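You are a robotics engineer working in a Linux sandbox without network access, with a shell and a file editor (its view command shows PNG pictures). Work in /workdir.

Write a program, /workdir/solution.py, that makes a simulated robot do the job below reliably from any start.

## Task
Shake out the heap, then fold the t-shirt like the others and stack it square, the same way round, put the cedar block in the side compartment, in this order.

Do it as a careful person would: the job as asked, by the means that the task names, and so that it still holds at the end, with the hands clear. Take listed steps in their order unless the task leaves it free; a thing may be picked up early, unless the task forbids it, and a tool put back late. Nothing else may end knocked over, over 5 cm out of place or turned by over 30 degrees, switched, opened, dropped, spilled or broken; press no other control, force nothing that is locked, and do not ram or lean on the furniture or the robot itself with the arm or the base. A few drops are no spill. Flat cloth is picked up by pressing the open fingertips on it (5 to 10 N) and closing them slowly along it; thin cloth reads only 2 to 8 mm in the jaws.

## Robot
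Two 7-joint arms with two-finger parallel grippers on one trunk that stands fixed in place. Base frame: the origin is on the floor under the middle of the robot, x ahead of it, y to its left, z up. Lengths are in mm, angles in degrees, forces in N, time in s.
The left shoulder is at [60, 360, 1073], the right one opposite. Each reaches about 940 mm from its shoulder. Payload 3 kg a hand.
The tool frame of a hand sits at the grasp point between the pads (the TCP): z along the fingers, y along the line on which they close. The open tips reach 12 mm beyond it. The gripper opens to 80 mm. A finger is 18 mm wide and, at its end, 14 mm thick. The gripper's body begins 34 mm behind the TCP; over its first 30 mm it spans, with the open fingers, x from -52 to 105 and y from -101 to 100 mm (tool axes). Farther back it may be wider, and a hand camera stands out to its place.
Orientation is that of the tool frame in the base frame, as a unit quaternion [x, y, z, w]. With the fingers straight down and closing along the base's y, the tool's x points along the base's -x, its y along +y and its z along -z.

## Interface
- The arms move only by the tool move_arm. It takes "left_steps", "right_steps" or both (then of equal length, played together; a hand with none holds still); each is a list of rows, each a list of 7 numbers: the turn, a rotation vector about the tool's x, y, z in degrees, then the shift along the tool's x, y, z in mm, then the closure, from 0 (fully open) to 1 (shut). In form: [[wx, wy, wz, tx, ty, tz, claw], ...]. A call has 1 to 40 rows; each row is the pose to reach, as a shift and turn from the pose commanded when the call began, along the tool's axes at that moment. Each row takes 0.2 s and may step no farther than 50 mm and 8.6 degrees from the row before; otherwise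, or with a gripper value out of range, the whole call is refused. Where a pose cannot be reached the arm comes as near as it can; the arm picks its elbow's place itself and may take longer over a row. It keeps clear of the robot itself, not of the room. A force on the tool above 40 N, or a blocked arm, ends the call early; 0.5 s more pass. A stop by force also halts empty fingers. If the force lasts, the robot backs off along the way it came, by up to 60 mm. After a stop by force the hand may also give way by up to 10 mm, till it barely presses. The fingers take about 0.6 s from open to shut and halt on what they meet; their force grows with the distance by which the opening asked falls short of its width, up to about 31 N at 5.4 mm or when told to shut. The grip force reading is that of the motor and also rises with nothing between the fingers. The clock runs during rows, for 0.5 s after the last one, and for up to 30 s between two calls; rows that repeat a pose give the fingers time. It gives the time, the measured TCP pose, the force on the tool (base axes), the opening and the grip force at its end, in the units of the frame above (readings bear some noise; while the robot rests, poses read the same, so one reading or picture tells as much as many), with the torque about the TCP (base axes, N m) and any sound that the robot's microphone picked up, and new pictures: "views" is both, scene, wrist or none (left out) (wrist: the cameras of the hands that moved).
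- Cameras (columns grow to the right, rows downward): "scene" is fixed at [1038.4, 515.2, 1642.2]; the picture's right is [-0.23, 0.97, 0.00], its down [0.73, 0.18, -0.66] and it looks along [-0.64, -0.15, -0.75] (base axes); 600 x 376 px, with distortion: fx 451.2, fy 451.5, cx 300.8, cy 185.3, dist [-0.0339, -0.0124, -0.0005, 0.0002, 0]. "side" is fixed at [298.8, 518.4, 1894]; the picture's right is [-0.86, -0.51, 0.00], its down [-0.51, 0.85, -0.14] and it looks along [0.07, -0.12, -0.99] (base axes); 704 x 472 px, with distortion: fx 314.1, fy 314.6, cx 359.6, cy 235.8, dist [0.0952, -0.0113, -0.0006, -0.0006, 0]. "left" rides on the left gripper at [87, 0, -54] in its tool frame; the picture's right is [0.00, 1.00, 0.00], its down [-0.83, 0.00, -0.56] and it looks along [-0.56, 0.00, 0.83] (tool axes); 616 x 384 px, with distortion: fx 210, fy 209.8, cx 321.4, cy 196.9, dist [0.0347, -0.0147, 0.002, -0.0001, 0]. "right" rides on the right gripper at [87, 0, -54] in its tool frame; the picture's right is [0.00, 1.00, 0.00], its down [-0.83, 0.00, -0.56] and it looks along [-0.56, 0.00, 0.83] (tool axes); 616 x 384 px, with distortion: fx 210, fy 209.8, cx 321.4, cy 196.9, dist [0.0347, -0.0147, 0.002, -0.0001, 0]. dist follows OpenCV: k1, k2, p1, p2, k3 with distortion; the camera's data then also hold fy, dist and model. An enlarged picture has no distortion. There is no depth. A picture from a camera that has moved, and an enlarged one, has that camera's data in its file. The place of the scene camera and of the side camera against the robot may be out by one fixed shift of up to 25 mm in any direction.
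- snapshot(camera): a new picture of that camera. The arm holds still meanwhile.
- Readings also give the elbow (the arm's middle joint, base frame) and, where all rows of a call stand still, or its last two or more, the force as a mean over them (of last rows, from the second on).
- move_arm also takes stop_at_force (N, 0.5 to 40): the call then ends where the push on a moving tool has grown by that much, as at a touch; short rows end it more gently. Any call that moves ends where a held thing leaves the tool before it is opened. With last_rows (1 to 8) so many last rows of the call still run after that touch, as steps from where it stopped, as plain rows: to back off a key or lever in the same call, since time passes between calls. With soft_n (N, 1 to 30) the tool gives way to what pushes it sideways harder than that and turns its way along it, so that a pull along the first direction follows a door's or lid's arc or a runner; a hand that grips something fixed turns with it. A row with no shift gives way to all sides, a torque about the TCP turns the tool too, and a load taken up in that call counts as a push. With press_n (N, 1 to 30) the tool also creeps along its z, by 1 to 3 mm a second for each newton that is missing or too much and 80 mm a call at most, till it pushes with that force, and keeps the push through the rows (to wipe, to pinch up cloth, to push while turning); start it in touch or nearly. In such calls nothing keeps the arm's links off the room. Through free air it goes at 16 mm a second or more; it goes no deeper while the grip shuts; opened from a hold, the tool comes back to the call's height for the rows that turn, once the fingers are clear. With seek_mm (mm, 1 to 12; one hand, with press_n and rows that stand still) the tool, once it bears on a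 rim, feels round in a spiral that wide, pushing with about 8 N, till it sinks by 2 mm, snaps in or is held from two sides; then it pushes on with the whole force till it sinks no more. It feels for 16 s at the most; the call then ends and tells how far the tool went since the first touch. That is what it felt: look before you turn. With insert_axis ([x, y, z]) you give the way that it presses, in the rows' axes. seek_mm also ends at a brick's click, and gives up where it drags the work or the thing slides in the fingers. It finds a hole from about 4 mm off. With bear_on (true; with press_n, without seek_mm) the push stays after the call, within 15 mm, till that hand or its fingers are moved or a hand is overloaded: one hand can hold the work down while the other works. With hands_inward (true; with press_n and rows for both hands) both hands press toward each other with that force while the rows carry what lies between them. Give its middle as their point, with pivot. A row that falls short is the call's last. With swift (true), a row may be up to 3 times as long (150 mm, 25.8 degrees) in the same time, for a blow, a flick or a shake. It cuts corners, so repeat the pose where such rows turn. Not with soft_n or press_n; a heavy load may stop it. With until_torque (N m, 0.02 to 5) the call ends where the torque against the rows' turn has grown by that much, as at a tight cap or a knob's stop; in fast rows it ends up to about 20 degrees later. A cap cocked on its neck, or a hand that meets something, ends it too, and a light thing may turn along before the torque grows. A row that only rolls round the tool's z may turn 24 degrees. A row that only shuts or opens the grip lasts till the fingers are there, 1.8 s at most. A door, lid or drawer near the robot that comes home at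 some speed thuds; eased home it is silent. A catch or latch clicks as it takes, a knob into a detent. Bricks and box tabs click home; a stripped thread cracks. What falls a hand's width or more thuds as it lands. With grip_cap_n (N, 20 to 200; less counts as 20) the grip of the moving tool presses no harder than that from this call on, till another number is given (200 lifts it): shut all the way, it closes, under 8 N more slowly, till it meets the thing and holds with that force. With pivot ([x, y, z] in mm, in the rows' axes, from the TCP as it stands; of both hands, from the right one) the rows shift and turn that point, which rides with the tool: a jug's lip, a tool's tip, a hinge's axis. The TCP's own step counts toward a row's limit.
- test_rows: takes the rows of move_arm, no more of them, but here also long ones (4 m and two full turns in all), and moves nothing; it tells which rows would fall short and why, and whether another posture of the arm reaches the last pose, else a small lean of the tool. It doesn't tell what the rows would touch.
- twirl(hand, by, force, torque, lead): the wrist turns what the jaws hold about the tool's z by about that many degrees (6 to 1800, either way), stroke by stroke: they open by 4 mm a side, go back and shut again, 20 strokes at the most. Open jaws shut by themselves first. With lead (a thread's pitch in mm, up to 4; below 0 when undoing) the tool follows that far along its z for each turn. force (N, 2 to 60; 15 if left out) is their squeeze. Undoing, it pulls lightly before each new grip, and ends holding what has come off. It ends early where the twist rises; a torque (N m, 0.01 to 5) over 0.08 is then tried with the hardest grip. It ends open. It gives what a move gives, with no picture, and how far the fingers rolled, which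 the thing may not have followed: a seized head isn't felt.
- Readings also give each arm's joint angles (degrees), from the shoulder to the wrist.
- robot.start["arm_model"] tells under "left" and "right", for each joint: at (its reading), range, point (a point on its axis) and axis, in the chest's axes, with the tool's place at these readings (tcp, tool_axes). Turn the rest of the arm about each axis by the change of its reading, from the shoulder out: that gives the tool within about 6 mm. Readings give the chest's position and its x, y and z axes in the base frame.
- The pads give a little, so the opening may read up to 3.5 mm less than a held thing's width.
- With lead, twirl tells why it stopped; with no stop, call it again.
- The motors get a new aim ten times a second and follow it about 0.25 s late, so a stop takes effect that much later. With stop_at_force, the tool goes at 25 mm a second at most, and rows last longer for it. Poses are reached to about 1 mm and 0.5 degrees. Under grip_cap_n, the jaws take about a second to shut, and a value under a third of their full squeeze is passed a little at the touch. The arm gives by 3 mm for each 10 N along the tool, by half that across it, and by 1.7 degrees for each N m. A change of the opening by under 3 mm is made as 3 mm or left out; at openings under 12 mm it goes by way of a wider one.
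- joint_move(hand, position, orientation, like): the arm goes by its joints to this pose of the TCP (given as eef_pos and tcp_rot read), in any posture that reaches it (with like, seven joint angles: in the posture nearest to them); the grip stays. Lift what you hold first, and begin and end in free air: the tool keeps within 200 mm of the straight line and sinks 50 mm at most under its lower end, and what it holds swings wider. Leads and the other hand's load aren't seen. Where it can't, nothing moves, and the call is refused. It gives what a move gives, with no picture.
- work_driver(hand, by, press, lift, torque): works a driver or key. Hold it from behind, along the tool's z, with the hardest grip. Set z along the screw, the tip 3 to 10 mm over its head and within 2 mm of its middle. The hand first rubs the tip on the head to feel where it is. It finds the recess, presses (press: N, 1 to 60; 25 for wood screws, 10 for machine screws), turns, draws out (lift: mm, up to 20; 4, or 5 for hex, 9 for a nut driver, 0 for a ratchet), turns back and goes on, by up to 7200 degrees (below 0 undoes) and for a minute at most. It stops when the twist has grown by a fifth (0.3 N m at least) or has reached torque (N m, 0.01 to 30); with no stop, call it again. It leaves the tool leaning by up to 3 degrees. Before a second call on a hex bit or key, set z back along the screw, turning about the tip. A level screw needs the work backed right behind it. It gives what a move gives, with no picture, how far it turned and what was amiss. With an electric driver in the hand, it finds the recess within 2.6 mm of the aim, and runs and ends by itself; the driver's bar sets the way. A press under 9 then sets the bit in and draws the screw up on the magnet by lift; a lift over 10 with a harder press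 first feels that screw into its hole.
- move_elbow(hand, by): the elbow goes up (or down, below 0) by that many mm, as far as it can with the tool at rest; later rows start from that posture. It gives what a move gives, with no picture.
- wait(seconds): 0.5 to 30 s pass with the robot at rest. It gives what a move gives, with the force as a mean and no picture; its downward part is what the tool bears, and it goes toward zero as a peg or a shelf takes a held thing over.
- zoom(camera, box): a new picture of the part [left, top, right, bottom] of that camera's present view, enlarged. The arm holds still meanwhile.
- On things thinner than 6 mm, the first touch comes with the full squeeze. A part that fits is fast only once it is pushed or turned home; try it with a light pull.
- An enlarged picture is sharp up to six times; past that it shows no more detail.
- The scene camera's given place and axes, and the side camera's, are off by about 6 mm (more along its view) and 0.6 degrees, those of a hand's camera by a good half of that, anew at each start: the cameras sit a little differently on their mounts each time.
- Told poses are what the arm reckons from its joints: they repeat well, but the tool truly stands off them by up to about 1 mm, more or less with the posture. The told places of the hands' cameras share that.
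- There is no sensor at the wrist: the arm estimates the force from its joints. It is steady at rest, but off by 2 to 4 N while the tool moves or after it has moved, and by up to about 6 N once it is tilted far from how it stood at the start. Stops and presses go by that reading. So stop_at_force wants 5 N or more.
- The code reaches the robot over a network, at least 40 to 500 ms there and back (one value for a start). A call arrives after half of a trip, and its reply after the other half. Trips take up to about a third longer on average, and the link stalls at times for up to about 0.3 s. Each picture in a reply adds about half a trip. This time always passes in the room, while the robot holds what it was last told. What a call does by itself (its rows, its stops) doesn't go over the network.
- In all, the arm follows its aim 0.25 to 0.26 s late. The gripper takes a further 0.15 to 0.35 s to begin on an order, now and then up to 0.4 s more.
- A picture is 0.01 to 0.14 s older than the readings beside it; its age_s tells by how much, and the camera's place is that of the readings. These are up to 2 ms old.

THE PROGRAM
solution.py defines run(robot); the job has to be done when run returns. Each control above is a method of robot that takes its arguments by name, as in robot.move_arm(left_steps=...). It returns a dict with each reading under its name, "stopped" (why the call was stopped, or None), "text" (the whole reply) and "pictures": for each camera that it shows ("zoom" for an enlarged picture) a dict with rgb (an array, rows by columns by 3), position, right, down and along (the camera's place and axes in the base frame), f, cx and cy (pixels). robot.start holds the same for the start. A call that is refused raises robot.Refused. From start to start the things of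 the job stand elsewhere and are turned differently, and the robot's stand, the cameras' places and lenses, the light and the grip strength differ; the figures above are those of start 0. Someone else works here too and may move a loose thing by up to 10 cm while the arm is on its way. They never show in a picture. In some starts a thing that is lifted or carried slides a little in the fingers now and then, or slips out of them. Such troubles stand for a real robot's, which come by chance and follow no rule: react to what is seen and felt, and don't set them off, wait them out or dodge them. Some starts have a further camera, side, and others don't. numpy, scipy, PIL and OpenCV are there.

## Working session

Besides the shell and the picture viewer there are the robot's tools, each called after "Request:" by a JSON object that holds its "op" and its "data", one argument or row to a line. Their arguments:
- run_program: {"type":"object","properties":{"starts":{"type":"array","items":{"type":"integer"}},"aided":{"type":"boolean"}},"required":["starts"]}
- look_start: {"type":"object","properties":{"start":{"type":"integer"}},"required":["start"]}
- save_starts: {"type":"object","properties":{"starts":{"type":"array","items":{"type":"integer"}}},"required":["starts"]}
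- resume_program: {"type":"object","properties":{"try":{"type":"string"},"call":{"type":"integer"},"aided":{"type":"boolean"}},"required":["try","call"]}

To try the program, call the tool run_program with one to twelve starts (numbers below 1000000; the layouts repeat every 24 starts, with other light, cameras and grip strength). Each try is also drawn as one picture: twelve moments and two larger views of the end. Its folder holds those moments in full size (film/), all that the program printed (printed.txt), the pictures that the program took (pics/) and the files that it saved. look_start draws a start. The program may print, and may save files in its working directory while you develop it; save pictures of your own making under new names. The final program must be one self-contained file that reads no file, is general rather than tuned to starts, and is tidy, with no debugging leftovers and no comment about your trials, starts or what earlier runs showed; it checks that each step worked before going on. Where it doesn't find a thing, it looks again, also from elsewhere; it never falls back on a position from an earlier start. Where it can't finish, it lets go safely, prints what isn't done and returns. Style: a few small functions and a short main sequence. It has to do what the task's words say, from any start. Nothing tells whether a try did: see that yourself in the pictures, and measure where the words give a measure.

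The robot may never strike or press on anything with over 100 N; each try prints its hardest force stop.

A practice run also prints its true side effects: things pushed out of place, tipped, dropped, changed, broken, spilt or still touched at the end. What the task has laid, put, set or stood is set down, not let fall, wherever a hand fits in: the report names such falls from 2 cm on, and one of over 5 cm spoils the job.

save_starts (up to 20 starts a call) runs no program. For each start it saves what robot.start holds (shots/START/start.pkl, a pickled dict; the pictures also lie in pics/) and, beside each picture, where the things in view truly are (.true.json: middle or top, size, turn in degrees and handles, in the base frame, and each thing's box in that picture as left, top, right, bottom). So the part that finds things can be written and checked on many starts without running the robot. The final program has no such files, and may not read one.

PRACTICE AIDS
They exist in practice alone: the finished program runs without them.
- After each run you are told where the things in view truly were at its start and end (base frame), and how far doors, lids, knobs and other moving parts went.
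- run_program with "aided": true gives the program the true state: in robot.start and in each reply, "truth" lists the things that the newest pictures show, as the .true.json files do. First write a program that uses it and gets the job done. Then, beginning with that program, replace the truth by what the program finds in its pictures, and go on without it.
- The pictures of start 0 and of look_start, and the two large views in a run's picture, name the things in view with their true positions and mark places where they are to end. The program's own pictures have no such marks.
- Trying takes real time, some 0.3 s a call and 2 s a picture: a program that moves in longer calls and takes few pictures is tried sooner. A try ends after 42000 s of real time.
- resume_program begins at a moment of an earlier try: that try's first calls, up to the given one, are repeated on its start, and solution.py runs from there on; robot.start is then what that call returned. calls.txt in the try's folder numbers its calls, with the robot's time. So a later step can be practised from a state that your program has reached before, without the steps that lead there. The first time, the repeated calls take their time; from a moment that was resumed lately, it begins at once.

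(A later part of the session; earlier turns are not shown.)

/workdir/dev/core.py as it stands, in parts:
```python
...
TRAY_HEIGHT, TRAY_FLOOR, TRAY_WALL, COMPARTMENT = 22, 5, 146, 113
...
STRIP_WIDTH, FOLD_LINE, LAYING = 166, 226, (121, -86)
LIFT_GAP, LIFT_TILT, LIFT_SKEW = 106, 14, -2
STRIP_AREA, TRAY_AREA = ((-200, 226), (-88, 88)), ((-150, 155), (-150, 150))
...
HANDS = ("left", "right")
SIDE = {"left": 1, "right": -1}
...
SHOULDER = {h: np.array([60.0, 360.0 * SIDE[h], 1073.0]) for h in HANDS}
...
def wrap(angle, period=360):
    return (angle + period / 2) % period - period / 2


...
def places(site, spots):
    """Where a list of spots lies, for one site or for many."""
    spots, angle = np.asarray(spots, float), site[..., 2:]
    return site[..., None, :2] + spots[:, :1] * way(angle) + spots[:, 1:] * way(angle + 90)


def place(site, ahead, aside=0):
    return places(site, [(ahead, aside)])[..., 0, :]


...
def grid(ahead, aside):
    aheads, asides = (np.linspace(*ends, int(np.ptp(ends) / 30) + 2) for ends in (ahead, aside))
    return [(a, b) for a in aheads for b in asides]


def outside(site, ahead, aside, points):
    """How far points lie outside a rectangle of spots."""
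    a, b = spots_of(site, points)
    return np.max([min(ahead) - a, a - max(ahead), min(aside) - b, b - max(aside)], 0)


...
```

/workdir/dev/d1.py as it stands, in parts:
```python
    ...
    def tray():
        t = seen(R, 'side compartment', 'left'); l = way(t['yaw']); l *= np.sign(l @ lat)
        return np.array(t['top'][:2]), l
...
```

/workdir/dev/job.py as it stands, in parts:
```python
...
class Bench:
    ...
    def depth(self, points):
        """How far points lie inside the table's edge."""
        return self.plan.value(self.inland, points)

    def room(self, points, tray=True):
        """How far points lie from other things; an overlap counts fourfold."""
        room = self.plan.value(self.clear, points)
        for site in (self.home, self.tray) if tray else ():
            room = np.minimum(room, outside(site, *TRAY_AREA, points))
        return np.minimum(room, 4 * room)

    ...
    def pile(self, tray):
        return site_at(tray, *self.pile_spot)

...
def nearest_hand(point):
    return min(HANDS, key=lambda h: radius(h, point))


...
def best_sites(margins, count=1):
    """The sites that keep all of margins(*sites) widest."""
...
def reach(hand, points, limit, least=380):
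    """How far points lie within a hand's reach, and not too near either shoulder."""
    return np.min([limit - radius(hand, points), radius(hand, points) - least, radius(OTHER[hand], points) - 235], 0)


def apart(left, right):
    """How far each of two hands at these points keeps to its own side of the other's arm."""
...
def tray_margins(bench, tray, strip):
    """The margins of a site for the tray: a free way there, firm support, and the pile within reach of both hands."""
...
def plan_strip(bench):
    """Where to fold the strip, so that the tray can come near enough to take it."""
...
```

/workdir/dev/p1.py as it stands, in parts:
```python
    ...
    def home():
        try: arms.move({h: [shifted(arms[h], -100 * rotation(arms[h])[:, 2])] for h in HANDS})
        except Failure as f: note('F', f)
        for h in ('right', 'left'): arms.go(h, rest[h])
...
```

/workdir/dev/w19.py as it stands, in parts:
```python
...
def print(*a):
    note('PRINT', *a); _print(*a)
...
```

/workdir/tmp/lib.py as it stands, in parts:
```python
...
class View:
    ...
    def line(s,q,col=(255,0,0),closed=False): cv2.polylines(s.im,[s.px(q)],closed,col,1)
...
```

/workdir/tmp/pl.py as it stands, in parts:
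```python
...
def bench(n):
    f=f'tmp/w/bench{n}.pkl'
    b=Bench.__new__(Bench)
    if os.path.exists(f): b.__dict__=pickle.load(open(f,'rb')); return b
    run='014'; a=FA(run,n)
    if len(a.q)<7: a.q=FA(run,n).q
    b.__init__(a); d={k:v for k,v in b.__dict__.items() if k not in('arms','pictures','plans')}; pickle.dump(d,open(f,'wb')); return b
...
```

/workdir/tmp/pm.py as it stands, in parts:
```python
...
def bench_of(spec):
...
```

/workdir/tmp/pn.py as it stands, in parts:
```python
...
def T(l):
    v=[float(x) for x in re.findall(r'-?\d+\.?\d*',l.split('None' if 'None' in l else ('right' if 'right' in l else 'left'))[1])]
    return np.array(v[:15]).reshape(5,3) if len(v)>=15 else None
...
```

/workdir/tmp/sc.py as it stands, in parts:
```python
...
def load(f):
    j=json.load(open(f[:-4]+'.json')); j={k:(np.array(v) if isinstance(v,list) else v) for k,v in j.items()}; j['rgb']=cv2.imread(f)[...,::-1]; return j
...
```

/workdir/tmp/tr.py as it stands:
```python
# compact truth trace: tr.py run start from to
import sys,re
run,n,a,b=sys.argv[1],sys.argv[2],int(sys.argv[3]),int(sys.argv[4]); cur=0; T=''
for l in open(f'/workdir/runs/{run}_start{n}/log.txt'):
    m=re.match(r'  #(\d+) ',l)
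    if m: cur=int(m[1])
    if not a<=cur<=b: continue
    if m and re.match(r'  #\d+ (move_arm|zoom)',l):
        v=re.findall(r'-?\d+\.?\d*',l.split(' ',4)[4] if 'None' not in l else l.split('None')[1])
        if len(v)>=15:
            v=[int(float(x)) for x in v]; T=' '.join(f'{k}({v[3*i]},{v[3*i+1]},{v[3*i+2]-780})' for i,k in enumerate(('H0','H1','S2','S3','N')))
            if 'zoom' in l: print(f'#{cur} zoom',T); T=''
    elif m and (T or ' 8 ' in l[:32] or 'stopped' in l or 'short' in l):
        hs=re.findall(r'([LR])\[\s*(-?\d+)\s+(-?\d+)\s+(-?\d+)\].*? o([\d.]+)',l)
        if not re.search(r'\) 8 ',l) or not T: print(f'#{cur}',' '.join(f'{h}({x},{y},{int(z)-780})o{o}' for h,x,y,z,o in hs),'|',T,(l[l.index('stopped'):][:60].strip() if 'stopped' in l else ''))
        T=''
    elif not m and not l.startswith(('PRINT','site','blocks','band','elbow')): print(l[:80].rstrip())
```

```bash
cd /workdir && ls tmp | tr '\n' ' '; echo; ls runs | tail -30 | tr '\n' ' '; echo; cat tmp/ed.py; cat tmp/pm.py; cat tmp/fk2.py; df -h /workdir | tail -1
```

```text
a.png a1.png a_flat.png a_stack.png a_strip.png ar.py b.png b_018_144.pkl b_018_145.pkl b_018_146.pkl b_018_147.pkl b_018_149.pkl b_018_152.pkl b_018_153.pkl b_018_155.pkl b_018_159.pkl bn.py c1.py cl.py crop.py ed.py ed19.py fake.py fin.py fk2.py fk49.py fp.py h2.py h3.py hg.py hp.py hs.py k1.py lib.py ln.py lt.py mont.py o1.py p1.py pl.py pm.py pn.py q1.py q2.py q3.py s1.py s2.py s3.py s4.py s5.py sc.py sc2.py scene0.png scene1.png side0.png side1.png tb.py tips.py tp.py tr.py v1.py v2.py v3.py v4.py v5.py w zs.py 
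016_start130 016_start131 016_start134 016_start135 016_start139 017_start11 018_start144 018_start145 018_start146 018_start147 018_start148 018_start149 018_start152 018_start153 018_start155 018_start157 018_start159 018_start167 019_start168 019_start169 019_start170 019_start171 019_start172 019_start173 019_start176 019_start177 019_start178 019_start179 019_start181 019_start183 
def sub(f,a,b,n=1):
    s=open(f).read(); assert s.count(a)==n,(f,a,s.count(a)); open(f,'w').write(s.replace(a,b))
def cut(f,a,b,new):
    s=open(f).read(); i=s.index(a); j=s.index(b,i); open(f,'w').write(s[:i]+new+s[j:])
C,S,J='/workdir/dev/core.py','/workdir/dev/see.py','/workdir/dev/job.py'
import sys,os; sys.path[:0]=['/workdir','/workdir/tmp']
os.chdir('/workdir/tmp/w')
from fake import *
import glob
import solution as S
from solution import *
from builtins import print
def pics(d):
    return [list(pickle.load(open(f,'rb'))['pictures'].values())[0] for f in sorted(glob.glob(d+'/[0-9][0-9][0-9]_*.pkl'))[:9]]
class F(Fake):
    def __init__(s,n,d):
        Fake.__init__(s,pickle.load(open(f'/workdir/shots/{n%24}/start.pkl','rb')),None); s.q=pics(d)
    def nxt(s): return s.q.pop(0) if len(s.q)>1 else s.q[0]
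    def snapshot(s,camera): return dict(pictures={camera:s.nxt()})
    def zoom(s,camera,box): return dict(pictures={'zoom':s.nxt()})
    def move_arm(s,**k):
        r=Fake.move_arm(s,**k); r['stopped']=None; return r
def bench_of(spec):
    run,n=spec.split(':'); f=f'/workdir/tmp/b_{run}_{n}.pkl'
    if os.path.exists(f): return pickle.load(open(f,'rb'))
    S.note=lambda *a:None
    b=Bench(Arms(F(int(n),f'/workdir/runs/{run}_start{n}')),0)
    rgb=np.zeros(b.plan.rgb.shape,np.uint8); best=np.full(rgb.shape[:2],1e9)
    for p,pic in zip(b.plans,b.pictures):
        dd=np.where(p.seen,norm(p.xy-pic['position'][:2]),1e9); m=dd<best; rgb[m]=p.rgb[m]; best[m]=dd[m]
    b.rgb=rgb; b.arms=b.plans=b.pictures=None
    for k in('rgb','tint','yellow','red','wood','seen'): setattr(b.plan,k,None)
    pickle.dump(b,open(f,'wb')); return b
if __name__=='__main__':
  ims=[]
  for spec in sys.argv[1:]:
    b=bench_of(spec); im=np.ascontiguousarray(b.rgb[::-1,::-1,::-1].swapaxes(0,1)); im=cv2.resize(im,None,fx=2,fy=2)
    px=lambda q:np.int32(((b.plan.xy[-1,-1]-np.array(q)[...,:2])/2)[...,::-1])
    for f,lv,col in((b.inland,0,(255,255,255)),(b.clear,0,(0,0,255))):
        m=cv2.resize(np.uint8(f>lv)[::-1,::-1].T.copy(),None,fx=2,fy=2); cv2.drawContours(im,cv2.findContours(m,cv2.RETR_LIST,cv2.CHAIN_APPROX_NONE)[0],-1,col,1)
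    print(spec); S.note=lambda *a:print('   ',*a)
    def box(s,a,c,col): cv2.polylines(im,[px(places(s,[(a[0],c[0]),(a[0],c[1]),(a[1],c[1]),(a[1],c[0])]))],True,col,1); cv2.circle(im,px(s),4,col,-1)
    box(plan_trail(b,'left','right',350),(0,350),(-70,70),(255,0,0)); box(plan_trail(b,'right','right',350),(0,350),(-70,70),(0,255,0))
    box(plan_spread(b,-1,385,323,grid((25,325),(-205,200))+grid((-15,25),(-190,-50)),{"left":(260,-190),"right":(265,165)}),(25,325),(-205,200),(0,255,255))
    im=im[60:520,100:900].copy(); cv2.putText(im,spec,(5,15),0,.6,(0,255,0),2); ims.append(im)
  while len(ims)%2: ims.append(0*ims[0])
  cv2.imwrite('/workdir/tmp/a.png',np.vstack([np.hstack(ims[i:i+2]) for i in range(0,len(ims),2)]))
import sys,os; sys.path[:0]=['/workdir','/workdir/tmp']
os.chdir('/workdir/tmp/w')
from fake import *
import glob,traceback,time
import solution as S
from solution import *
from builtins import print
from o1 import frame
def pic(n,k): return list(pickle.load(open(sorted(glob.glob(f'/workdir/runs/014_start{n}/{k:03d}_*.pkl'))[0],'rb'))['pictures'].values())[0]
class F(Fake):
    def __init__(s,n):
        st=pickle.load(open(f'/workdir/shots/{n%24}/start.pkl','rb')); Fake.__init__(s,st,None); s.q=[pic(n,k) for k in(1,2,4,5,7,8,10,11,12)]; s.worst=[0,999,0,0]; s.big=False; s.arms=None
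    def nxt(s): return s.q.pop(0) if len(s.q)>1 else s.q[0]
    def snapshot(s,camera): return dict(pictures={camera:s.nxt()})
    def zoom(s,camera,box): return dict(pictures={'zoom':s.nxt()})
    def move_arm(s,**k):
        r=Fake.move_arm(s,**k); r['stopped']=None
        if s.big:
            for h in HANDS:
                if s.st[h+'_opening']<5: s.st[h+'_opening']=r[h+'_opening']=70
        if len(s.q)==1:
          A=s.arms; old=A.reply; A.reply=r
          s.worst=[max(s.worst[0],*[span(h,A[h]) for h in HANDS]),min(s.worst[1],norm(A['left'][:3]-A['right'][:3])),min(s.worst[2],*[r[h+'_joint angles'][6] for h in HANDS]),max(s.worst[3],*[r[h+'_joint angles'][6] for h in HANDS])]; A.reply=old
          if V: print('   ',*[np.int32(A2) for A2 in (Arms.__getitem__(type('x',(),dict(reply=r,claw=A.claw)),h) for h in HANDS)])
        return r
V=os.environ.get('V')
out=[]
real={k:getattr(S,k) for k in('find_tray','find_pile','carry','Cloth','lay_down','take_edge','fold_sides','fold_onto_pile','stow_block','Arms','Spy','Bench')}
def shape(site,poly):
    c=real['Cloth'].__new__(real['Cloth']); P=places(site,poly); o=P.min(0)-10
    m=cv2.fillPoly(np.zeros((600,600),np.uint8),[np.int32((P-o)/1.5)],1)
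    e=cv2.findContours(m,cv2.RETR_EXTERNAL,cv2.CHAIN_APPROX_NONE)[0][0][:,0]
    c.points=np.argwhere(m)[:,::-1]*1.5+o; c.outline=e*1.5+o; return c
sym=lambda p:p+[(a,-b) for a,b in p[::-1]]
FLAT=sym([(190,0),(210,52),(160,220),(70,220),(50,150),(-205,150)]); STRIP=sym([(195,0),(215,52),(200,90),(-200,90)]); PACK=sym([(90,0),(112,52),(100,92),(-112,92)])
for n in map(int,sys.argv[1:]):
    out.clear(); t0=time.time(); st={}
    for k,v in real.items(): setattr(S,k,v)
    k,o,a,ax=frame(n); R=F(n)
    def note(*x):
        if x[0]=='site':
            s=x[1].reshape(-1,3); out.append('  '+' '.join(str(np.int32([*((q[:2]-o)@ax.T)[::-1],wrap(q[2]-a)])) for q in s)+f' {x[2].min()} {x[2].clip(-99,99)}')
        elif x[0] not in('blocks','tray','tip','taut'): out.append(' '.join(str(y) for y in x))
    S.note=note; S.Spy=lambda r:r
    def arms_(r): R.arms=real['Arms'](r); return R.arms
    S.Arms=arms_
    def bench_(arms,nearer):
        b=st['b']=real['Bench'](arms,nearer); S.find_tray=lambda p,near,ang: near; S.find_pile=lambda p,t: b.pile(t); return b
    S.Bench=bench_
    def take_edge(bench,hand,site,lane=200):
        bench.look(site,200,8,hand); p=place(site,25); o_=azimuth(hand,p); pinch(bench.arms,{hand:gripping(hand,above(p,24),o_+90,o_)})
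    S.take_edge=take_edge
    def carry(arms,stops,across,gap,*a,**k):
        if 'stop_at_force' in k: gap={510:int(os.environ.get('TAUT',500)),430:385}.get(gap,gap-25)
        real['carry'](arms,stops,across,gap,*a,**k)
    S.carry=carry
    def lay(arms,site,hang,low):
        real['lay_down'](arms,site,hang,low)
        if low<50: st['shape']=(np.array([*place(site,170),site[2]-90]),FLAT)
    S.lay_down=lay
    def fs(b,ends,strip): real['fold_sides'](b,ends,strip); st['shape']=(strip,STRIP)
    def fp(b,fold,pile):
        real['fold_onto_pile'](b,fold,pile); st['shape']=(pile,PACK)
    def sb(b): R.big=True; out.append(f'route {block_route(b)}'); real['stow_block'](b)
    S.fold_sides=fs; S.fold_onto_pile=fp; S.stow_block=sb
    S.find_flat_shirt=lambda p,near:(.8,st['shape'][0]); S.front_band=lambda *a:.05
    S.Cloth=lambda p,c,s: shape(*st['shape']) if 'shape' in st else shape(np.array([*st['b'].shirt,0]),sym([(105,105),(-105,105)]))
    S.find_block0=None; S.locate_block=lambda b,h,H,yaw=None:(b.arms.go(h,viewing(h,above(b.block,22),H,yaw)),b.block)[1]
    try: S.run(R)
    except Exception: out.append(traceback.format_exc()[-700:])
    print(n,k,'sim',round(R.t),'cpu',round(time.time()-t0),'worst',np.int32(R.worst)); print('\n'.join(out))
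/dev/vda        252G  4.8G   77G   6% /
```

```bash
cd /workdir && cat > tmp/ps.py <<'EOF'
import sys,os; sys.path[:0]=['/workdir','/workdir/tmp']
from pm import *
import __main__
ims=[]
for spec in sys.argv[1:]:
    b=bench_of(spec); im=np.ascontiguousarray(b.rgb[::-1,::-1,::-1].swapaxes(0,1)); im=cv2.resize(im,None,fx=2,fy=2)
    px=lambda q:np.int32(((b.plan.xy[-1,-1]-np.array(q)[...,:2])/2)[...,::-1])
    for f,lv,col in((b.inland,0,(255,255,255)),(b.clear,0,(0,0,255))):
        m=cv2.resize(np.uint8(f>lv)[::-1,::-1].T.copy(),None,fx=2,fy=2); cv2.drawContours(im,cv2.findContours(m,cv2.RETR_LIST,cv2.CHAIN_APPROX_NONE)[0],-1,col,1)
    print(spec,'home',b.home,'pile',b.pile(b.home)); S.note=lambda *a:print('   ',*a)
    def box(s,a,c,col): cv2.polylines(im,[px(places(s,[(a[0],c[0]),(a[0],c[1]),(a[1],c[1]),(a[1],c[0])]))],True,col,1); cv2.circle(im,px(s),3,col,-1); cv2.line(im,px(s),px(place(s,80)),col,1)
    strip=plan_strip(b); tray=best_sites(lambda t:tray_margins(b,t,strip))[0]
    box(strip,*STRIP_AREA,(0,255,255)); box(tray,*TRAY_AREA,(0,255,0)); box(b.pile(tray),(-114,114),(-94,94),(255,0,255))
    print('    strip',np.int32(strip),'pile',np.int32(b.pile(tray)))
    for h in HANDS: cv2.circle(im,px(SHOULDER[h]),6,(255,0,0),-1); cv2.circle(im,px(SHOULDER[h]),450,(255,0,0),1)
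    im=im[60:600,100:900].copy(); cv2.putText(im,spec,(5,15),0,.6,(0,255,0),2); ims.append(im)
while len(ims)%2: ims.append(0*ims[0])
cv2.imwrite('/workdir/tmp/a.png',np.vstack([np.hstack(ims[i:i+2]) for i in range(0,len(ims),2)]))
EOF
python3 tmp/ps.py 018:144 018:147 018:152 019:181 2>&1 | tail -30; python3 tmp/pn.py fold 018 019 2>&1 | tail -40
```

```text
018:144 home [ 83.8 879.6 321. ] pile [ 55.  892.9 413.1]
    site [ 665.8  132.8   31.3  413.7  502.7 -104.3] [  1 -18  52  64 284 236  32 137 127   2   4   4   3 204 238 -10  -2  -8 -13  34]
    site [ 428.7  499.6 -103.8] [  1   8  -1   6 207 264  -8  14   1 -19  37]
    strip [665 132  31] pile [428 531 -11]
018:147 home [103.9 898.4 320. ] pile [ 76.1 912.1 412.1]
    site [624.1 140.8  41.7 385.9 535.3 -97.9] [ -4 -21  36 120 204 226  50 181 124 -25 121 198 223 218 248  12 -13 -19 -41  33]
    site [385.2 534.6 -97.7] [-26 121 198 223 218 245  13 -13 -20 -41  33]
    strip [624 140  41] pile [381 565  -5]
018:152 home [628.1 867.8 269. ] pile [617.3 897.4 360.9]
    site [ 525.6 -190.2   67.8  497.7  431.5 -111.2] [ -1  27  91 160 246 -16 294 364 -14  20 129 204 193 374  77 125  70  36  18  45]
    site [ 488.8  423.5 -117.6] [ 27 124 201 197 293  50 106  47  39  30  36]
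    strip [ 525 -190   67] pile [492 454 -25]
019:181 home [628.2 926.8 253.5] pile [627.1 955.6 345.1]
    site [ 521.5 -178.8   68.6  484.9  422.  -116. ] [  0  29  90 173 262 -17 293 365 -17  15 127 204 171 287  51 158  48  31  37  39]
    site [ 485.7  442.2 -113.3] [ 26 144 213 167 348  53 166  52  35  23  39]
    strip [ 521 -178   68] pile [488 470 -21]
018 | 145 | ['L3.8 R2.3'] | taut 327 396 | -87, -83, -81, -83, -83, -81, -80 | 82, 83, 83, 83, 85, 84, 87 | ['misfit 8 bulge 5']
018 | 146 | ['L3.2 R2.6'] | taut 364 400 | 0, -77, -75, -78, -85, -85, -83 | 0, -14, 85, 78, 75, 76, 79 | ['misfit 10 bulge 12']
018 | 147 | ['L6.7 R3.2'] | taut 358 398 | 0, 0, -54, -84, -82, -82, -83 | 0, 0, 69, 83, 79, 75, 79 | []
018 | 148 | ['L4.4 R2.4'] | taut 364 409 | -73, -80, -87, -96, -100, -101, -101 | -49, 87, 94, 95, 95, 93, 94 | ['misfit 47 bulge 14']
018 | 153 | ['L3.6 R2.0'] | taut 370 421 | -59, -60, -73, -85, -86, -84, -80 | 54, 96, 87, 85, 83, 83, 88 | ['misfit 32 bulge 11']
018 | 155 | ['L3.4 R0.0', 'R3.4'] | taut 367 410 | -96, -95, -91, -92, -86, -82, -76 | 94, 94, 93, 92, 90, 88, 91 | ['misfit 15 bulge 8']
018 | 157 | ['L4.0 R2.1'] | taut 358 417 | -95, -111, -109, -100, -85, -66, -68 | 93, 108, 104, 101, 100, 98, 96 | []
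018 | 159 | ['L3.6 R3.6'] | taut 371 411 | -88, -85, -88, -84, -85, -83, -80 | 91, 93, 90, 85, 82, 81, 83 | ['misfit 18 bulge 18']
018 | 167 | ['L3.0 R4.9'] | taut 355 414 | 0, -78, -79, -97, -102, -101, -97 | 0, 28, 100, 96, 92, 90, 90 | ['misfit 50 bulge 32']
018 | 167 | ['L5.7 R3.0'] | taut 367 400 | 0, -66, -83, -86, -88, -90, -91 | 0, -59, 86, 85, 82, 83, 85 | ['misfit 13 bulge 10']
019 | 169 | ['L4.2 R3.8'] | taut 335 380 | -85, -85, -82, -81, -80, -79, -76 | 81, 82, 81, 81, 81, 83, 81 | ['misfit 7 bulge 14']
019 | 169 | ['L3.8 R3.0'] | taut 347 374 | -80, -83, -81, -82, -83, -81, -78 | 83, 84, 83, 82, 80, 82, 81 | ['misfit 19 bulge 17']
019 | 170 | ['L3.6 R2.0'] | taut 334 403 | 0, -70, -74, -92, -101, -103, -100 | 0, 41, 92, 92, 93, 94, 92 | []
019 | 171 | ['L4.0 R4.0'] | taut 260 363 | 0, 0, 0, -78, -77, -78, -68 | 0, 0, 0, 78, 71, 67, 70 | ['misfit 38 bulge 18']
019 | 171 | ['L6.5 R3.6'] | taut 337 401 | 0, 0, 0, -80, -78, -75, -69 | 0, 0, 0, 79, 74, 75, 78 | []
019 | 172 | ['L6.5 R2.7'] | taut 328 375 | -74, -67, -73, -83, -83, -81, -77 | -32, 84, 88, 83, 82, 83, 84 | ['misfit 17 bulge 26']
019 | 172 | ['L3.4 R0.0', 'R0.0'] |  | AGAIN the fingers caught no cloth ['  Fi | []
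019 | 176 | ['L2.5 R2.2'] | taut 356 397 | -56, -62, -74, -86, -95, -97, -88 | 88, 96, 91, 86, 85, 85, 87 | []
019 | 177 | ['L3.2 R2.2'] | taut 363 401 | -68, -76, -82, -86, -95, -98, -97 | 0, 92, 89, 86, 83, 82, 89 | ['misfit 25 bulge 13']
019 | 179 | ['L4.0 R8.2'] | taut 350 394 | -59, -63, -72, -91, -94, -96, -93 | 93, 91, 91, 91, 87, 87, 86 | ['misfit 28 bulge 18']
019 | 179 | ['L3.3 R6.3'] | taut 351 391 | -73, -78, -79, -81, -82, -83, -81 | 91, 91, 89, 81, 76, 78, 81 | ['misfit 16 bulge 10']
019 | 181 | ['L7.8 R3.4'] | taut 348 377 | -82, -84, -80, -78, -79, -79, -77 | 80, 86, 81, 78, 76, 76, 78 | []
019 | 183 | ['L4.5 R3.5'] | taut 355 386 | -78, -82, -83, -83, -81, -79, -74 | 79, 86, 85, 83, 82, 83, 84 | ['misfit 7 bulge 7']
```

View /workdir/tmp/a.png

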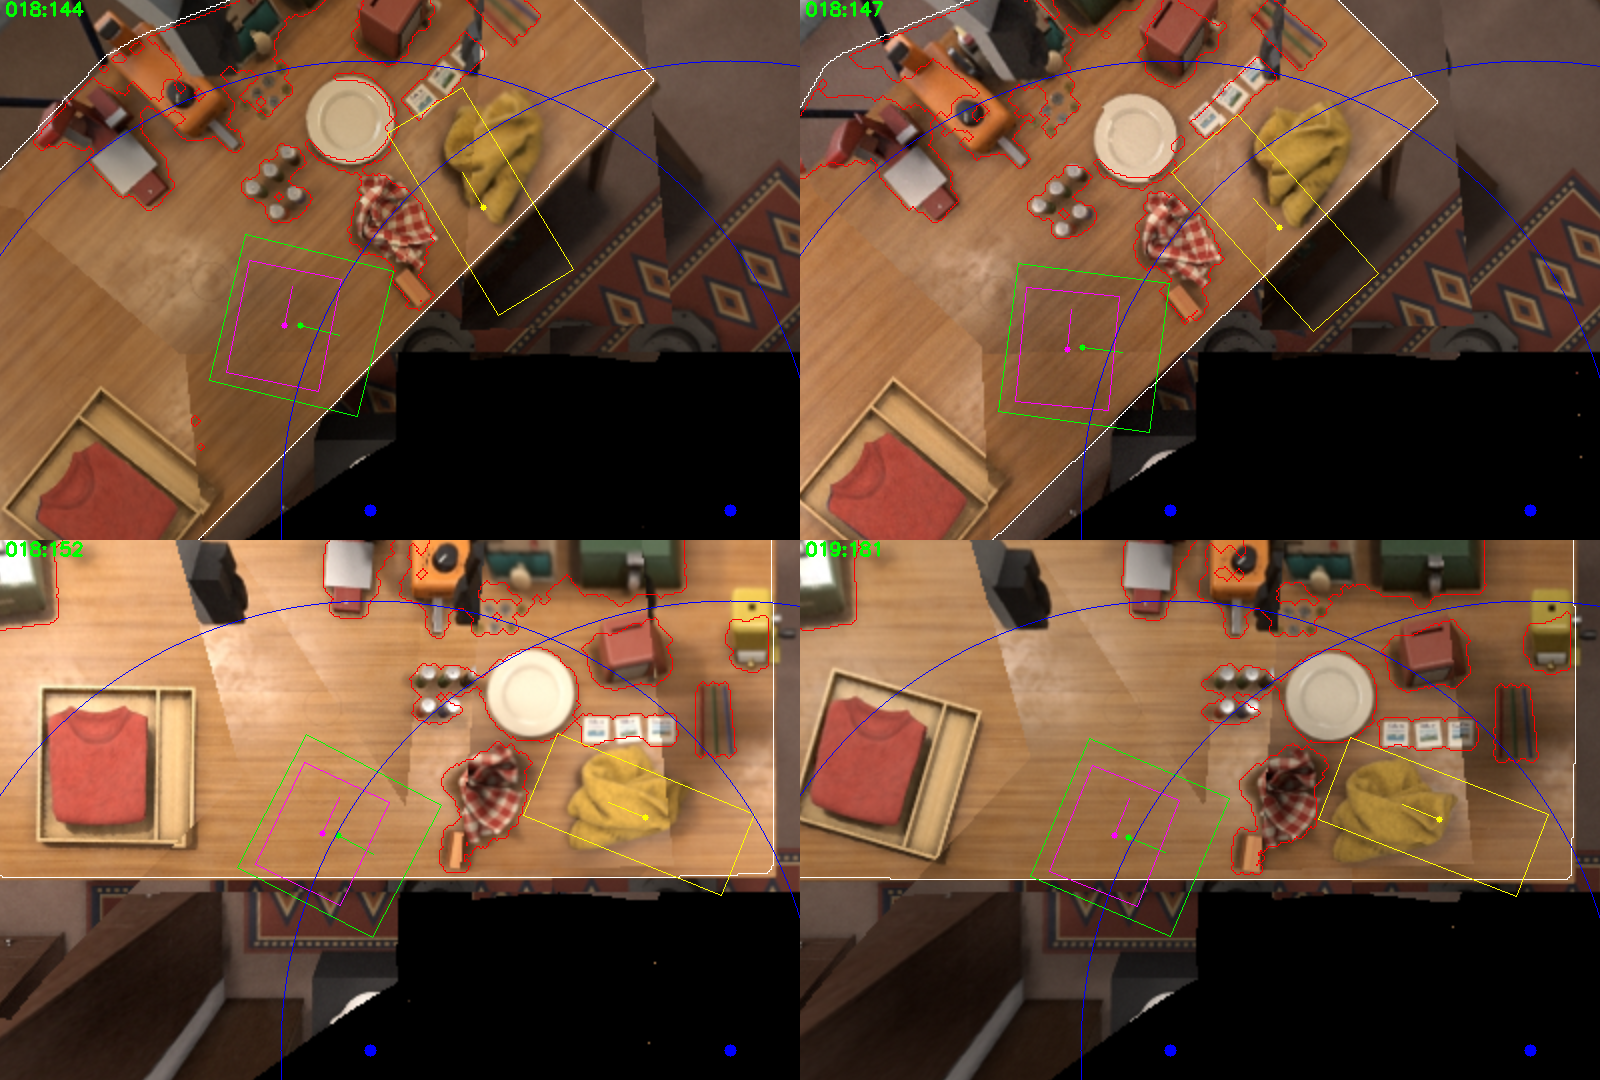

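```bash
cd /workdir && cat > tmp/q4.py <<'EOF'
import sys,os; sys.path[:0]=['/workdir','/workdir/tmp']
from pm import *
def tm(bench,tray,strip,P):
    points = places(tray, grid(*TRAY_AREA))
    for share in (0, 0.25, 0.5, 0.75):
        on_its_way = points + share * (places(bench.home, grid(*TRAY_AREA)) - points)
        yield np.minimum(bench.room(on_its_way, tray=False), 2 * outside(strip, *STRIP_AREA, on_its_way))
    yield 2 * outside(tray, *TRAY_AREA, places(strip, grid(*STRIP_AREA)))
    yield from (3 * (bench.depth(tray[..., :2]) - P[0]), 3 * (P[1] - abs(wrap(tray[..., 2] - bench.home[2]))))
    yield reach(nearest_hand(bench.home), place(tray, TRAY_WALL), 780, P[2])
    laying = {h: places(bench.pile(tray), [(ahead, SIDE[h] * LIFT_GAP / 2) for ahead in LAYING]) for h in HANDS}
    yield from (reach(h, laying[h], np.array([925, 900]),P[3]) for h in HANDS)
    yield apart(*laying.values()) - 30
for spec in sys.argv[1:]:
    b=bench_of(spec); S.note=lambda *a:None
    strip=plan_strip(b); S.note=lambda *a:print('   ',*a)
    print(spec,b.home,b.block)
    for P in ((68,62,320,380),(68,75,260,310),(55,75,260,310),(45,75,260,310)):
        t=best_sites(lambda t:tm(b,t,strip,P))[0]; print('        ',P,round(b.depth(t[None,:2])[0]),np.int32(b.pile(t)))
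EOF
python3 tmp/q4.py 018:144 018:147 019:168 019:171 2>&1 | tail -40; python3 - <<'EOF'
import pickle,json,glob
s=pickle.load(open('/workdir/shots/0/start.pkl','rb'))
for j in s['arm_model']['left']['joints'] if 'joints' in s['arm_model']['left'] else s['arm_model']['left']: print(j)
t=json.load(open(glob.glob('/workdir/shots/0/pics/*scene.true.json')[0]))
for x in (t if isinstance(t,list) else t['things']): print({k:v for k,v in x.items() if k not in('box',)})
EOF
```

```text
018:144 [ 83.8 879.6 321. ] [512.5 282.   40. ]
    site [ 428.7  499.6 -103.8] [  1   8  -1   6 207 264  -8  14   1 -19  37]
         (68, 62, 320, 380) 156 [428 531 -11]
    site [ 383.3  494.6 -104.9] [ 15   8   5   6 225 156  27  26  36  10  29]
         (68, 75, 260, 310) 120 [383 526 -12]
    site [ 383.2  494.8 -104.9] [ 15   8   5   6 225 196  27  26  36  10  29]
         (55, 75, 260, 310) 120 [383 526 -12]
    site [ 384.   494.8 -104.7] [ 15   8   5   7 222 227  28  27  36   9  30]
         (45, 75, 260, 310) 121 [384 526 -12]
018:147 [103.9 898.4 320. ] [484.5 341.5  40. ]
    site [385.2 534.6 -97.7] [-26 121 198 223 218 245  13 -13 -20 -41  33]
         (68, 62, 320, 380) 150 [381 565  -5]
    site [ 350.   512.4 -106.5] [  0 121 225 236 253 124  26 -11  28   5  17]
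         (68, 75, 260, 310) 109 [351 543 -14]
    site [ 348.2  511.4 -105.9] [  0 121 225 236 254 156  27 -12  25   7  18]
         (55, 75, 260, 310) 107 [349 542 -13]
    site [ 348.5  511.4 -106. ] [  0 121 225 236 254 187  27 -12  26   7  18]
         (45, 75, 260, 310) 107 [349 542 -13]
019:168 [ 82.4 886.  320.5] [516. 282.  40.]
    site [ 416.9  505.2 -105.5] [  4   8   7  10 235 233 -12  -2  -4 -13  33]
         (68, 62, 320, 380) 146 [416 534 -12]
    site [ 370.1  500.5 -102.2] [ 28   9   9   6 261 124  37  19  21   6  31]
         (68, 75, 260, 310) 109 [367 530  -9]
    site [ 370.3  500.1 -102. ] [ 28   9   9   6 261 163  38  20  21   6  31]
         (55, 75, 260, 310) 109 [367 529  -9]
    site [ 369.8  500.3 -102.1] [ 28   9   9   6 261 192  37  19  21   7  31]
         (45, 75, 260, 310) 109 [367 529  -9]
019:171 [101.7 894.7 320.5] [477.5 338.   40. ]
    site [383.3 537.1 -98.8] [-10 126 200 202 284 247   8 -17 -18 -37  30]
         (68, 62, 320, 380) 150 [380 566  -7]
    site [ 340.5  529.9 -101.7] [  3 133 224 207 318 140  38  -8  25  -6  19]
         (68, 75, 260, 310) 115 [338 559 -10]
    site [ 341.5  530.7 -102. ] [  4 133 224 207 317 183  38  -7  27  -7  18]
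         (55, 75, 260, 310) 116 [340 560 -10]
    site [ 343.   531.5 -102.4] [  4 133 224 207 314 218  36  -7  30  -7  18]
         (45, 75, 260, 310) 118 [341 561 -10]
at
range
point
axis
slides
tcp
tool_axes
{'name': 'yellow t-shirt', 'centre': [767.0, 113.0, 806.0], 'corners': [[634.0, 92.0, 787.0], [831.0, 18.0, 788.0], [865.0, 177.0, 785.0], [745.0, 211.0, 811.0]], 'top_z': 853.0, 'own_corners': [[751.0, 103.0, 781.0], [817.0, 93.0, 781.0], [859.0, 88.0, 785.0], [668.0, 107.0, 781.0]], 'lies_open': 0.24, 'neck': [857.0, 41.0, 781.0]}
{'name': 'cedar block', 'centre': [512.0, 281.0, 791.0], 'size': [34.0, 70.0, 22.0], 'yaw': -50.0, 'tilt': 0, 'foot_top_z': [780.0, 802.0]}
{'name': 'side compartment', 'top': [172.0, 808.0, 785.0], 'size': [60.0, 284.0], 'yaw': -39.0}
```

```bash
cd /workdir && python3 - <<'EOF'
import pickle,json,glob
s=pickle.load(open('/workdir/shots/0/start.pkl','rb'))
print(s['arm_model']['left']['range'])
EOF
cat tmp/fake.py | head -60; grep -n "other arm" runs/019_start*/log.txt | cut -c1-420 | head -20; python3 tmp/tr.py 019 176 150 175 2>&1 | tail -5; grep -n "strip" runs/019_start176/log.txt | head -3
```

```text
[[-164.0, 164.0], [-99.0, 99.0], [-164.0, 164.0], [6.0, 174.0], [-164.0, 164.0], [-33.0, 179.0], [-209.0, 119.0]]
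import numpy as np,pickle,sys,os
from scipy.spatial.transform import Rotation as Rot
class Fake:
    class Refused(Exception): pass
    def __init__(s,start,pics):
        s.start=start; s.st=dict(start); s.pics=pics; s.t=0
    def move_arm(s,**k):
        for h in('left','right'):
            rows=k.get(h+'_steps')
            if not rows: continue
            assert len(rows)<=40
            m=3 if k.get('swift') else 1
            P=np.vstack([np.zeros(7),rows]); Q=Rot.from_rotvec(P[:,:3],degrees=True)
            assert np.linalg.norm(np.diff(P[:,3:6],axis=0),axis=1).max()<=50*m,'step'
            assert np.degrees((Q[:-1].inv()*Q[1:]).magnitude()).max()<=8.6*m,'turn'
            R=Rot.from_quat(s.st[h+'_tcp_rot']); p=np.array(s.st[h+'_eef_pos'])+R.apply(P[-1,3:6])
            sg=1 if h=='left' else -1
            # follow the roll of the last joint
            az=lambda p:np.degrees(np.arctan2(p[1]-360*sg,p[0]-60))
            dq=(Q[:-1].inv()*Q[1:]).as_rotvec(degrees=True)[:,2].sum()
            j=list(s.st[h+'_joint angles']); j[6]+=sg*(-dq-(az(p)-az(s.st[h+'_eef_pos']))); s.st[h+'_joint angles']=j
            s.st[h+'_eef_pos']=p.tolist(); s.st[h+'_tcp_rot']=(R*Q[-1]).as_quat().tolist(); n=len(rows)
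            s.st[h+'_opening']=max(80*(1-P[-1,6]),3)
        s.t+=n*.2+.7; s.st['time']=round(s.t,1); s.st['text']=''; s.st['pictures']={}
        return dict(s.st)
    def snapshot(s,camera): return dict(pictures={camera:s.pics['pictures']['left']},truth=s.pics['truth'])
    def zoom(s,camera,box): return dict(pictures={'zoom':s.pics['pictures']['left']},truth=s.pics['truth'])
    def joint_move(s,hand,position,orientation,like):
        s.st[hand+'_eef_pos']=position; s.st[hand+'_tcp_rot']=orientation; s.st[hand+'_joint angles']=list(like); s.t+=2; s.st['time']=s.t; s.st['text']=''; s.st['pictures']={}
        return dict(s.st)
runs/019_start171/log.txt:136:  #88 t=236.3 (7295) 4 L[215 761 811] F[0 0 0] o23.4 j[  25  -59 -106  144  -84   54   12] R[264 399 831] F[ 1 -1  0] o24.5 j[ 64  62  19  60 -20  58  66]  left hand out of reach, approached as far as the arm can: row 1 (row 1: the arm would meet the other arm; short by 22.0 mm and 0.0 degrees)
runs/019_start171/log.txt:196:  #133 t=342.0 (9136) 1 L[587 149 806] F[-1  1  1] o67.3 j[ 26  28  -2 129  33  12 -56] R[654  72 805] F[0 0 2] o68.4 j[  26   55   10   75    7   53 -104] stopped in row 1 (left hand): the arm was blocked (forearm on the other arm); the commanded pose is now the me
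runs/019_start171/log.txt:313:  #209 t=545.4 (15307) 4 L[215 778 860] F[ 0  0 -1] o79.9 j[-149   27   73  146  -51   33  -14] R[265 380 894] F[ 1 -1  0] o79.9 j[71 50  5 70 -5 57 79]  left hand out of reach, approached as far as the arm can: row 3 (row 3: the arm would meet the other arm; short by 36.0 mm and 0.0 degrees)
runs/019_start171/log.txt:400:  #262 t=685.7 (18029) 4 L[215 769 850] F[-1  1 -1] o24.5 j[-149   30   72  147  -56   34   -9] R[265 388 859] F[ 1 -1 -1] o24.5 j[ 68  55  11  66 -11  57  77]  left hand out of reach, approached as far as the arm can: row 2 (row 2: the arm would meet the other arm; short by 11.0 mm and 0.0 degrees)
runs/019_start176/log.txt:143:  #100 t=267.3 (6211) 6 L[ 470 -174  818] F[ 0 -1  2] o67.6 j[ 53  38   0 107 -17  24  44] R[ 570 -215  811] F[-1  0  1] o67.6 j[   5   27    9  122    6   42 -149]  left hand out of reach, approached as far as the arm can: row 6 (row 6: the arm would meet the other arm; short by 8.0 mm and 0.0 degrees)
runs/019_start176/log.txt:151:  #104 t=274.9 (6563) 4 L[ 464 -172  846] F[-2  0  1] o23.6 j[ 20  41  36 106 -52  36  65]  left hand out of reach, approached as far as the arm can: row 2 (row 2: the arm would meet the other arm; short by 31.0 mm and 0.0 degrees)
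runs/019_start176/log.txt:156:  #107 t=280.2 (6805) 3 L[ 463 -171  852] F[-1  0  0] o23.6 j[ 99  47 -48 107  46  34   4]  left hand out of reach, approached as far as the arm can: row 1 (row 1: the arm would meet the other arm; short by 25.0 mm and 0.0 degrees)
runs/019_start176/log.txt:161:  #110 t=284.0 (6981) 3 L[ 463 -171  854] F[-1 -2  0] o23.6 j[105  53 -55 106  55  39  -1]  left hand out of reach, approached as far as the arm can: row 1 (row 1: the arm would meet the other arm; short by 23.0 mm and 0.0 degrees)
runs/019_start176/log.txt:166:  #113 t=287.7 (7154) 3 L[ 464 -171  854] F[-2  0  0] o23.6 j[109  59 -62 105  64  45  -4]  left hand out of reach, approached as far as the arm can: row 1 (row 1: the arm would meet the other arm; short by 23.0 mm and 0.0 degrees)
runs/019_start176/log.txt:171:  #116 t=291.3 (7323) 3 L[ 463 -171  855] F[-2 -1 -3] o23.6 j[112  65 -67 105  70  50  -6]  left hand out of reach, approached as far as the arm can: row 1 (row 1: the arm would meet the other arm; short by 22.0 mm and 0.0 degrees)
runs/019_start176/log.txt:176:  #119 t=295.1 (7490) 3 L[ 463 -171  855] F[-2  1  2] o23.6 j[114  70 -71 104  75  54  -8]  left hand out of reach, approached as far as the arm can: row 1 (row 1: the arm would meet the other arm; short by 22.0 mm and 0.0 degrees)
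runs/019_start176/log.txt:277:  #184 t=480.2 (11813) 24 L[ 424 -257 1309] F[1 0 2] o3.1 j[ 35  31  43  51 -24  88   9]  left hand out of reach, approached as far as the arm can: row 23 (row 23: the arm would meet the other arm; short by 10.0 mm and 2.0 degrees)
runs/019_start179/log.txt:145:  #103 t=261.6 (6701) 1 L[ 628 -119  797] F[1 1 2] o67.7 j[ 37  50   4  88 -15  29  28] stopped in row 1 (left hand): the arm was blocked (arm near the other arm); the commanded pose is now the meas left hand out of reach, approached as far as the arm can: row 1 (row 1: the arm would meet the other arm; short by 23.0 mm and 0.0 degrees)
runs/019_start179/log.txt:150:  #106 t=264.9 (6838) 1 L[ 628 -118  801] F[1 1 1] o68.0 j[ 36  50   4  89 -15  29  28]  left hand out of reach, approached as far as the arm can: row 1 (row 1: the arm would meet the other arm; short by 24.0 mm and 0.0 degrees)
runs/019_start181/log.txt:190:  #128 t=313.9 (8666) 4 L[ 453 -176  845] F[4 1 1] o7.0 j[ 65  34 -11 111  -5  22  37] R[ 549 -213  848] F[-1  1  0] o7.3 j[   4   19   11  128    7   42 -147] stopped in row 4 (left hand): the arm was blocked (hand on the other arm); the commanded pose is now the measu
runs/019_start181/log.txt:197:  #132 t=319.4 (8903) 7 L[ 454 -178  925] F[ 2 -1  0] o7.0 j[ 86  29 -33 112  13  30  24] R[ 552 -217  937] F[-2 -1 -1] o7.3 j[  73   18  -61  126   28   58 -161]  left hand out of reach, approached as far as the arm can: row 2 (row 2: the arm would meet the other arm; short by 12.0 mm and 0.0 degrees)
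runs/019_start181/log.txt:203:  #135 t=322.7 (9040) 6 L[ 454 -177  940] F[2 0 0] o7.0 j[103  35 -51 110  32  35  11] R[ 551 -217  961] F[-1  0  0] o7.3 j[  88   27  -78  124   38   66 -168]  left hand out of reach, approached as far as the arm can: row 1 (row 1: the arm would meet the other arm; short by 11.0 mm and 0.0 degrees)
runs/019_start181/log.txt:209:  #138 t=325.5 (9139) 5 L[ 454 -178  959] F[3 1 0] o7.0 j[112  42 -63 109  44  42   4] R[ 551 -216  986] F[-2 -1 -2] o7.3 j[  91   25  -82  123   35   68 -166]  left hand out of reach, approached as far as the arm can: row 1 (row 1: the arm would meet the other arm; short by 11.0 mm and 0.0 degrees)
runs/019_start181/log.txt:215:  #141 t=328.2 (9240) 5 L[ 454 -177  980] F[ 1  1 -1] o7.0 j[116  47 -71 108  50  48   1] R[ 552 -216 1004] F[ 0  0 -2] o7.3 j[  93   24  -85  122   33   70 -164]  left hand out of reach, approached as far as the arm can: row 1 (row 1: the arm would meet the other arm; short by 3.0 mm and 0.0 degrees)
runs/019_start181/log.txt:221:  #144 t=331.0 (9366) 4 L[ 454 -178  988] F[ 4  0 -1] o7.0 j[119  55 -78 106  60  55  -3] R[ 551 -216 1024] F[-2  0 -2] o7.3 j[  96   24  -89  121   32   72 -164]  left hand out of reach, approached as far as the arm can: row 1 (row 1: the arm would meet the other arm; short by 18.0 mm and 0.0 degrees)
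#169 L(632,634,470)o3.4 R(558,262,469)o2.5 | H0(570,279,446) H1(599,255,383) S2(605,515,197) S3(585,578,313) N(619,643,418) 
#170 L(636,657,470)o3.4 R(555,239,470)o2.5 |  stopped in row 1 (right hand): the force on the tool changed
taut 390 425
#173 L(476,681,22)o3.4 R(396,279,22)o2.5 | H0(407,296,5) H1(476,256,7) S2(666,490,9) S3(536,558,1) N(492,676,2) 
AGAIN both hem corners came up together ['  File "solution.py", line 1139, in st
120:strip [ 520.9 -195.    69.1] neck [226.1   3.2] -1 [[-56, -62, -74, -86, -95, -97, -88], [88, 96, 91, 86, 85, 85, 87]]
425:    fold_sides(bench, inspect_flat(bench), strip)
```

```bash
cd /workdir && grep -H "^stack" runs/018_start*/log.txt runs/019_start*/log.txt | cut -c6-220; cat tmp/v3.py; python3 tmp/v3.py 019 stack 400 4 2>&1 | tail -3
```

```text
018_start145/log.txt:stack [-112.   -95.3] [120.7 101.3] [232.8 196.6] misfit 8 bulge 5 [[-91, -91, -91, -89, -91], [87, 89, 97, 99, 99]]
018_start146/log.txt:stack [-104.  -102.2] [120.7  94.9] [224.7 197.1] misfit 10 bulge 12 [[-82, -91, -86, -95, -97], [73, 73, 83, 89, 87]]
018_start148/log.txt:stack [-116.6 -111.7] [103.3 124.2] [220.  235.9] misfit 47 bulge 14 [[-85, -92, -101, -108, -87], [108, 105, 117, 121, 100]]
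018_start153/log.txt:stack [-126.1 -112.9] [134.8  92.5] [260.9 205.4] misfit 32 bulge 11 [[-95, -94, -105, -111, -93], [89, 87, 88, 87, 81]]
018_start155/log.txt:stack [-122.5 -103.9] [121.4  98.9] [243.9 202.8] misfit 15 bulge 8 [[-91, -93, -97, -99, -79], [95, 91, 91, 96, 94]]
018_start159/log.txt:stack [-110.7  -94.9] [117.3 112.3] [228.  207.2] misfit 18 bulge 18 [[-75, -85, -86, -92, -86], [81, 94, 102, 104, 92]]
018_start167/log.txt:stack [-128.8 -141. ] [113.4  98.3] [242.2 239.2] misfit 50 bulge 32 [[-87, -104, -120, -137, -59], [95, 96, 95, 90, 78]]
018_start167/log.txt:stack [-119.8 -103.2] [108.6  99. ] [228.4 202.2] misfit 13 bulge 10 [[-79, -81, -95, -101, -83], [80, 85, 94, 97, 81]]
019_start169/log.txt:stack [-114.2  -90.9] [116.5 101.4] [230.7 192.4] misfit 7 bulge 14 [[-75, -74, -77, -78, -88], [83, 88, 92, 99, 95]]
019_start169/log.txt:stack [-114.3 -106.4] [115.6 101.3] [230.  207.7] misfit 19 bulge 17 [[-78, -83, -93, -104, -83], [85, 86, 93, 99, 95]]
019_start171/log.txt:stack [-124.1 -132.7] [109.   63.6] [233.1 196.3] misfit 38 bulge 18 [[-90, -103, -127, -123, -91], [60, 56, 56, 62, 59]]
019_start172/log.txt:stack [-115.1 -101.4] [130.9 100.3] [246.  201.6] misfit 17 bulge 26 [[-72, -74, -75, -97, -92], [89, 92, 95, 98, 76]]
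019_start177/log.txt:stack [-133.1 -113.7] [108.4 100.5] [241.5 214.2] misfit 25 bulge 13 [[-89, -101, -108, -107, -68], [96, 87, 86, 84, 63]]
019_start179/log.txt:stack [-117.3 -116.3] [122.7 101.1] [240.  217.4] misfit 28 bulge 18 [[-88, -92, -104, -114, -87], [97, 94, 92, 91, 79]]
019_start179/log.txt:stack [-120.1  -94.7] [112.7 109.8] [232.8 204.5] misfit 16 bulge 10 [[-79, -83, -89, -91, -92], [96, 97, 106, 103, 89]]
019_start183/log.txt:stack [-114.4  -96.1] [120.2 100.3] [234.6 196.4] misfit 7 bulge 7 [[-81, -84, -91, -91, -87], [89, 94, 99, 97, 94]]
from lib import *
run=sys.argv[1]; key=sys.argv[2]; W=int(sys.argv[3]); cols=int(sys.argv[4])
lv,half={'flat':(6,330),'strip':(12,260),'stack':(60,170),'tip':(8,260)}[key.split()[0]]
ims=[]
for name,pic,t,l in shots(run,key,1,[int(a) for a in sys.argv[5:]] or None):
    plan=Plan(pic,pic['position']+pic['along']*((pic['position'][2]-TABLE-lv)/-pic['along'][2]),700,4); c=plan.xy[largest(plan.yellow,3)].mean(0)
    v=View(pic,above(c,lv),half,W,name)
    if t:
        for k,q in enumerate(t['own_corners']): cv2.putText(v.im,'HHSS'[k]+str(k),tuple(int(a) for a in v.px(q)),0,.4,(255,0,0),1)
        v.truth(t)
    if key.startswith('tip'):
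        q=[float(a) for a in re.search(r'\[(.*?)\]',l)[1].split()]; v.dot(q,(0,0,255),6); v.text(l[:9])
    if key=='flat': v.text(l[:9])
    ims.append(cv2.resize(v.im,(W,W)))
while len(ims)%cols: ims.append(0*ims[0])
cv2.imwrite('tmp/a.png',np.vstack([np.hstack(ims[i:i+cols]) for i in range(0,len(ims),cols)])); print(len(ims))
8
```

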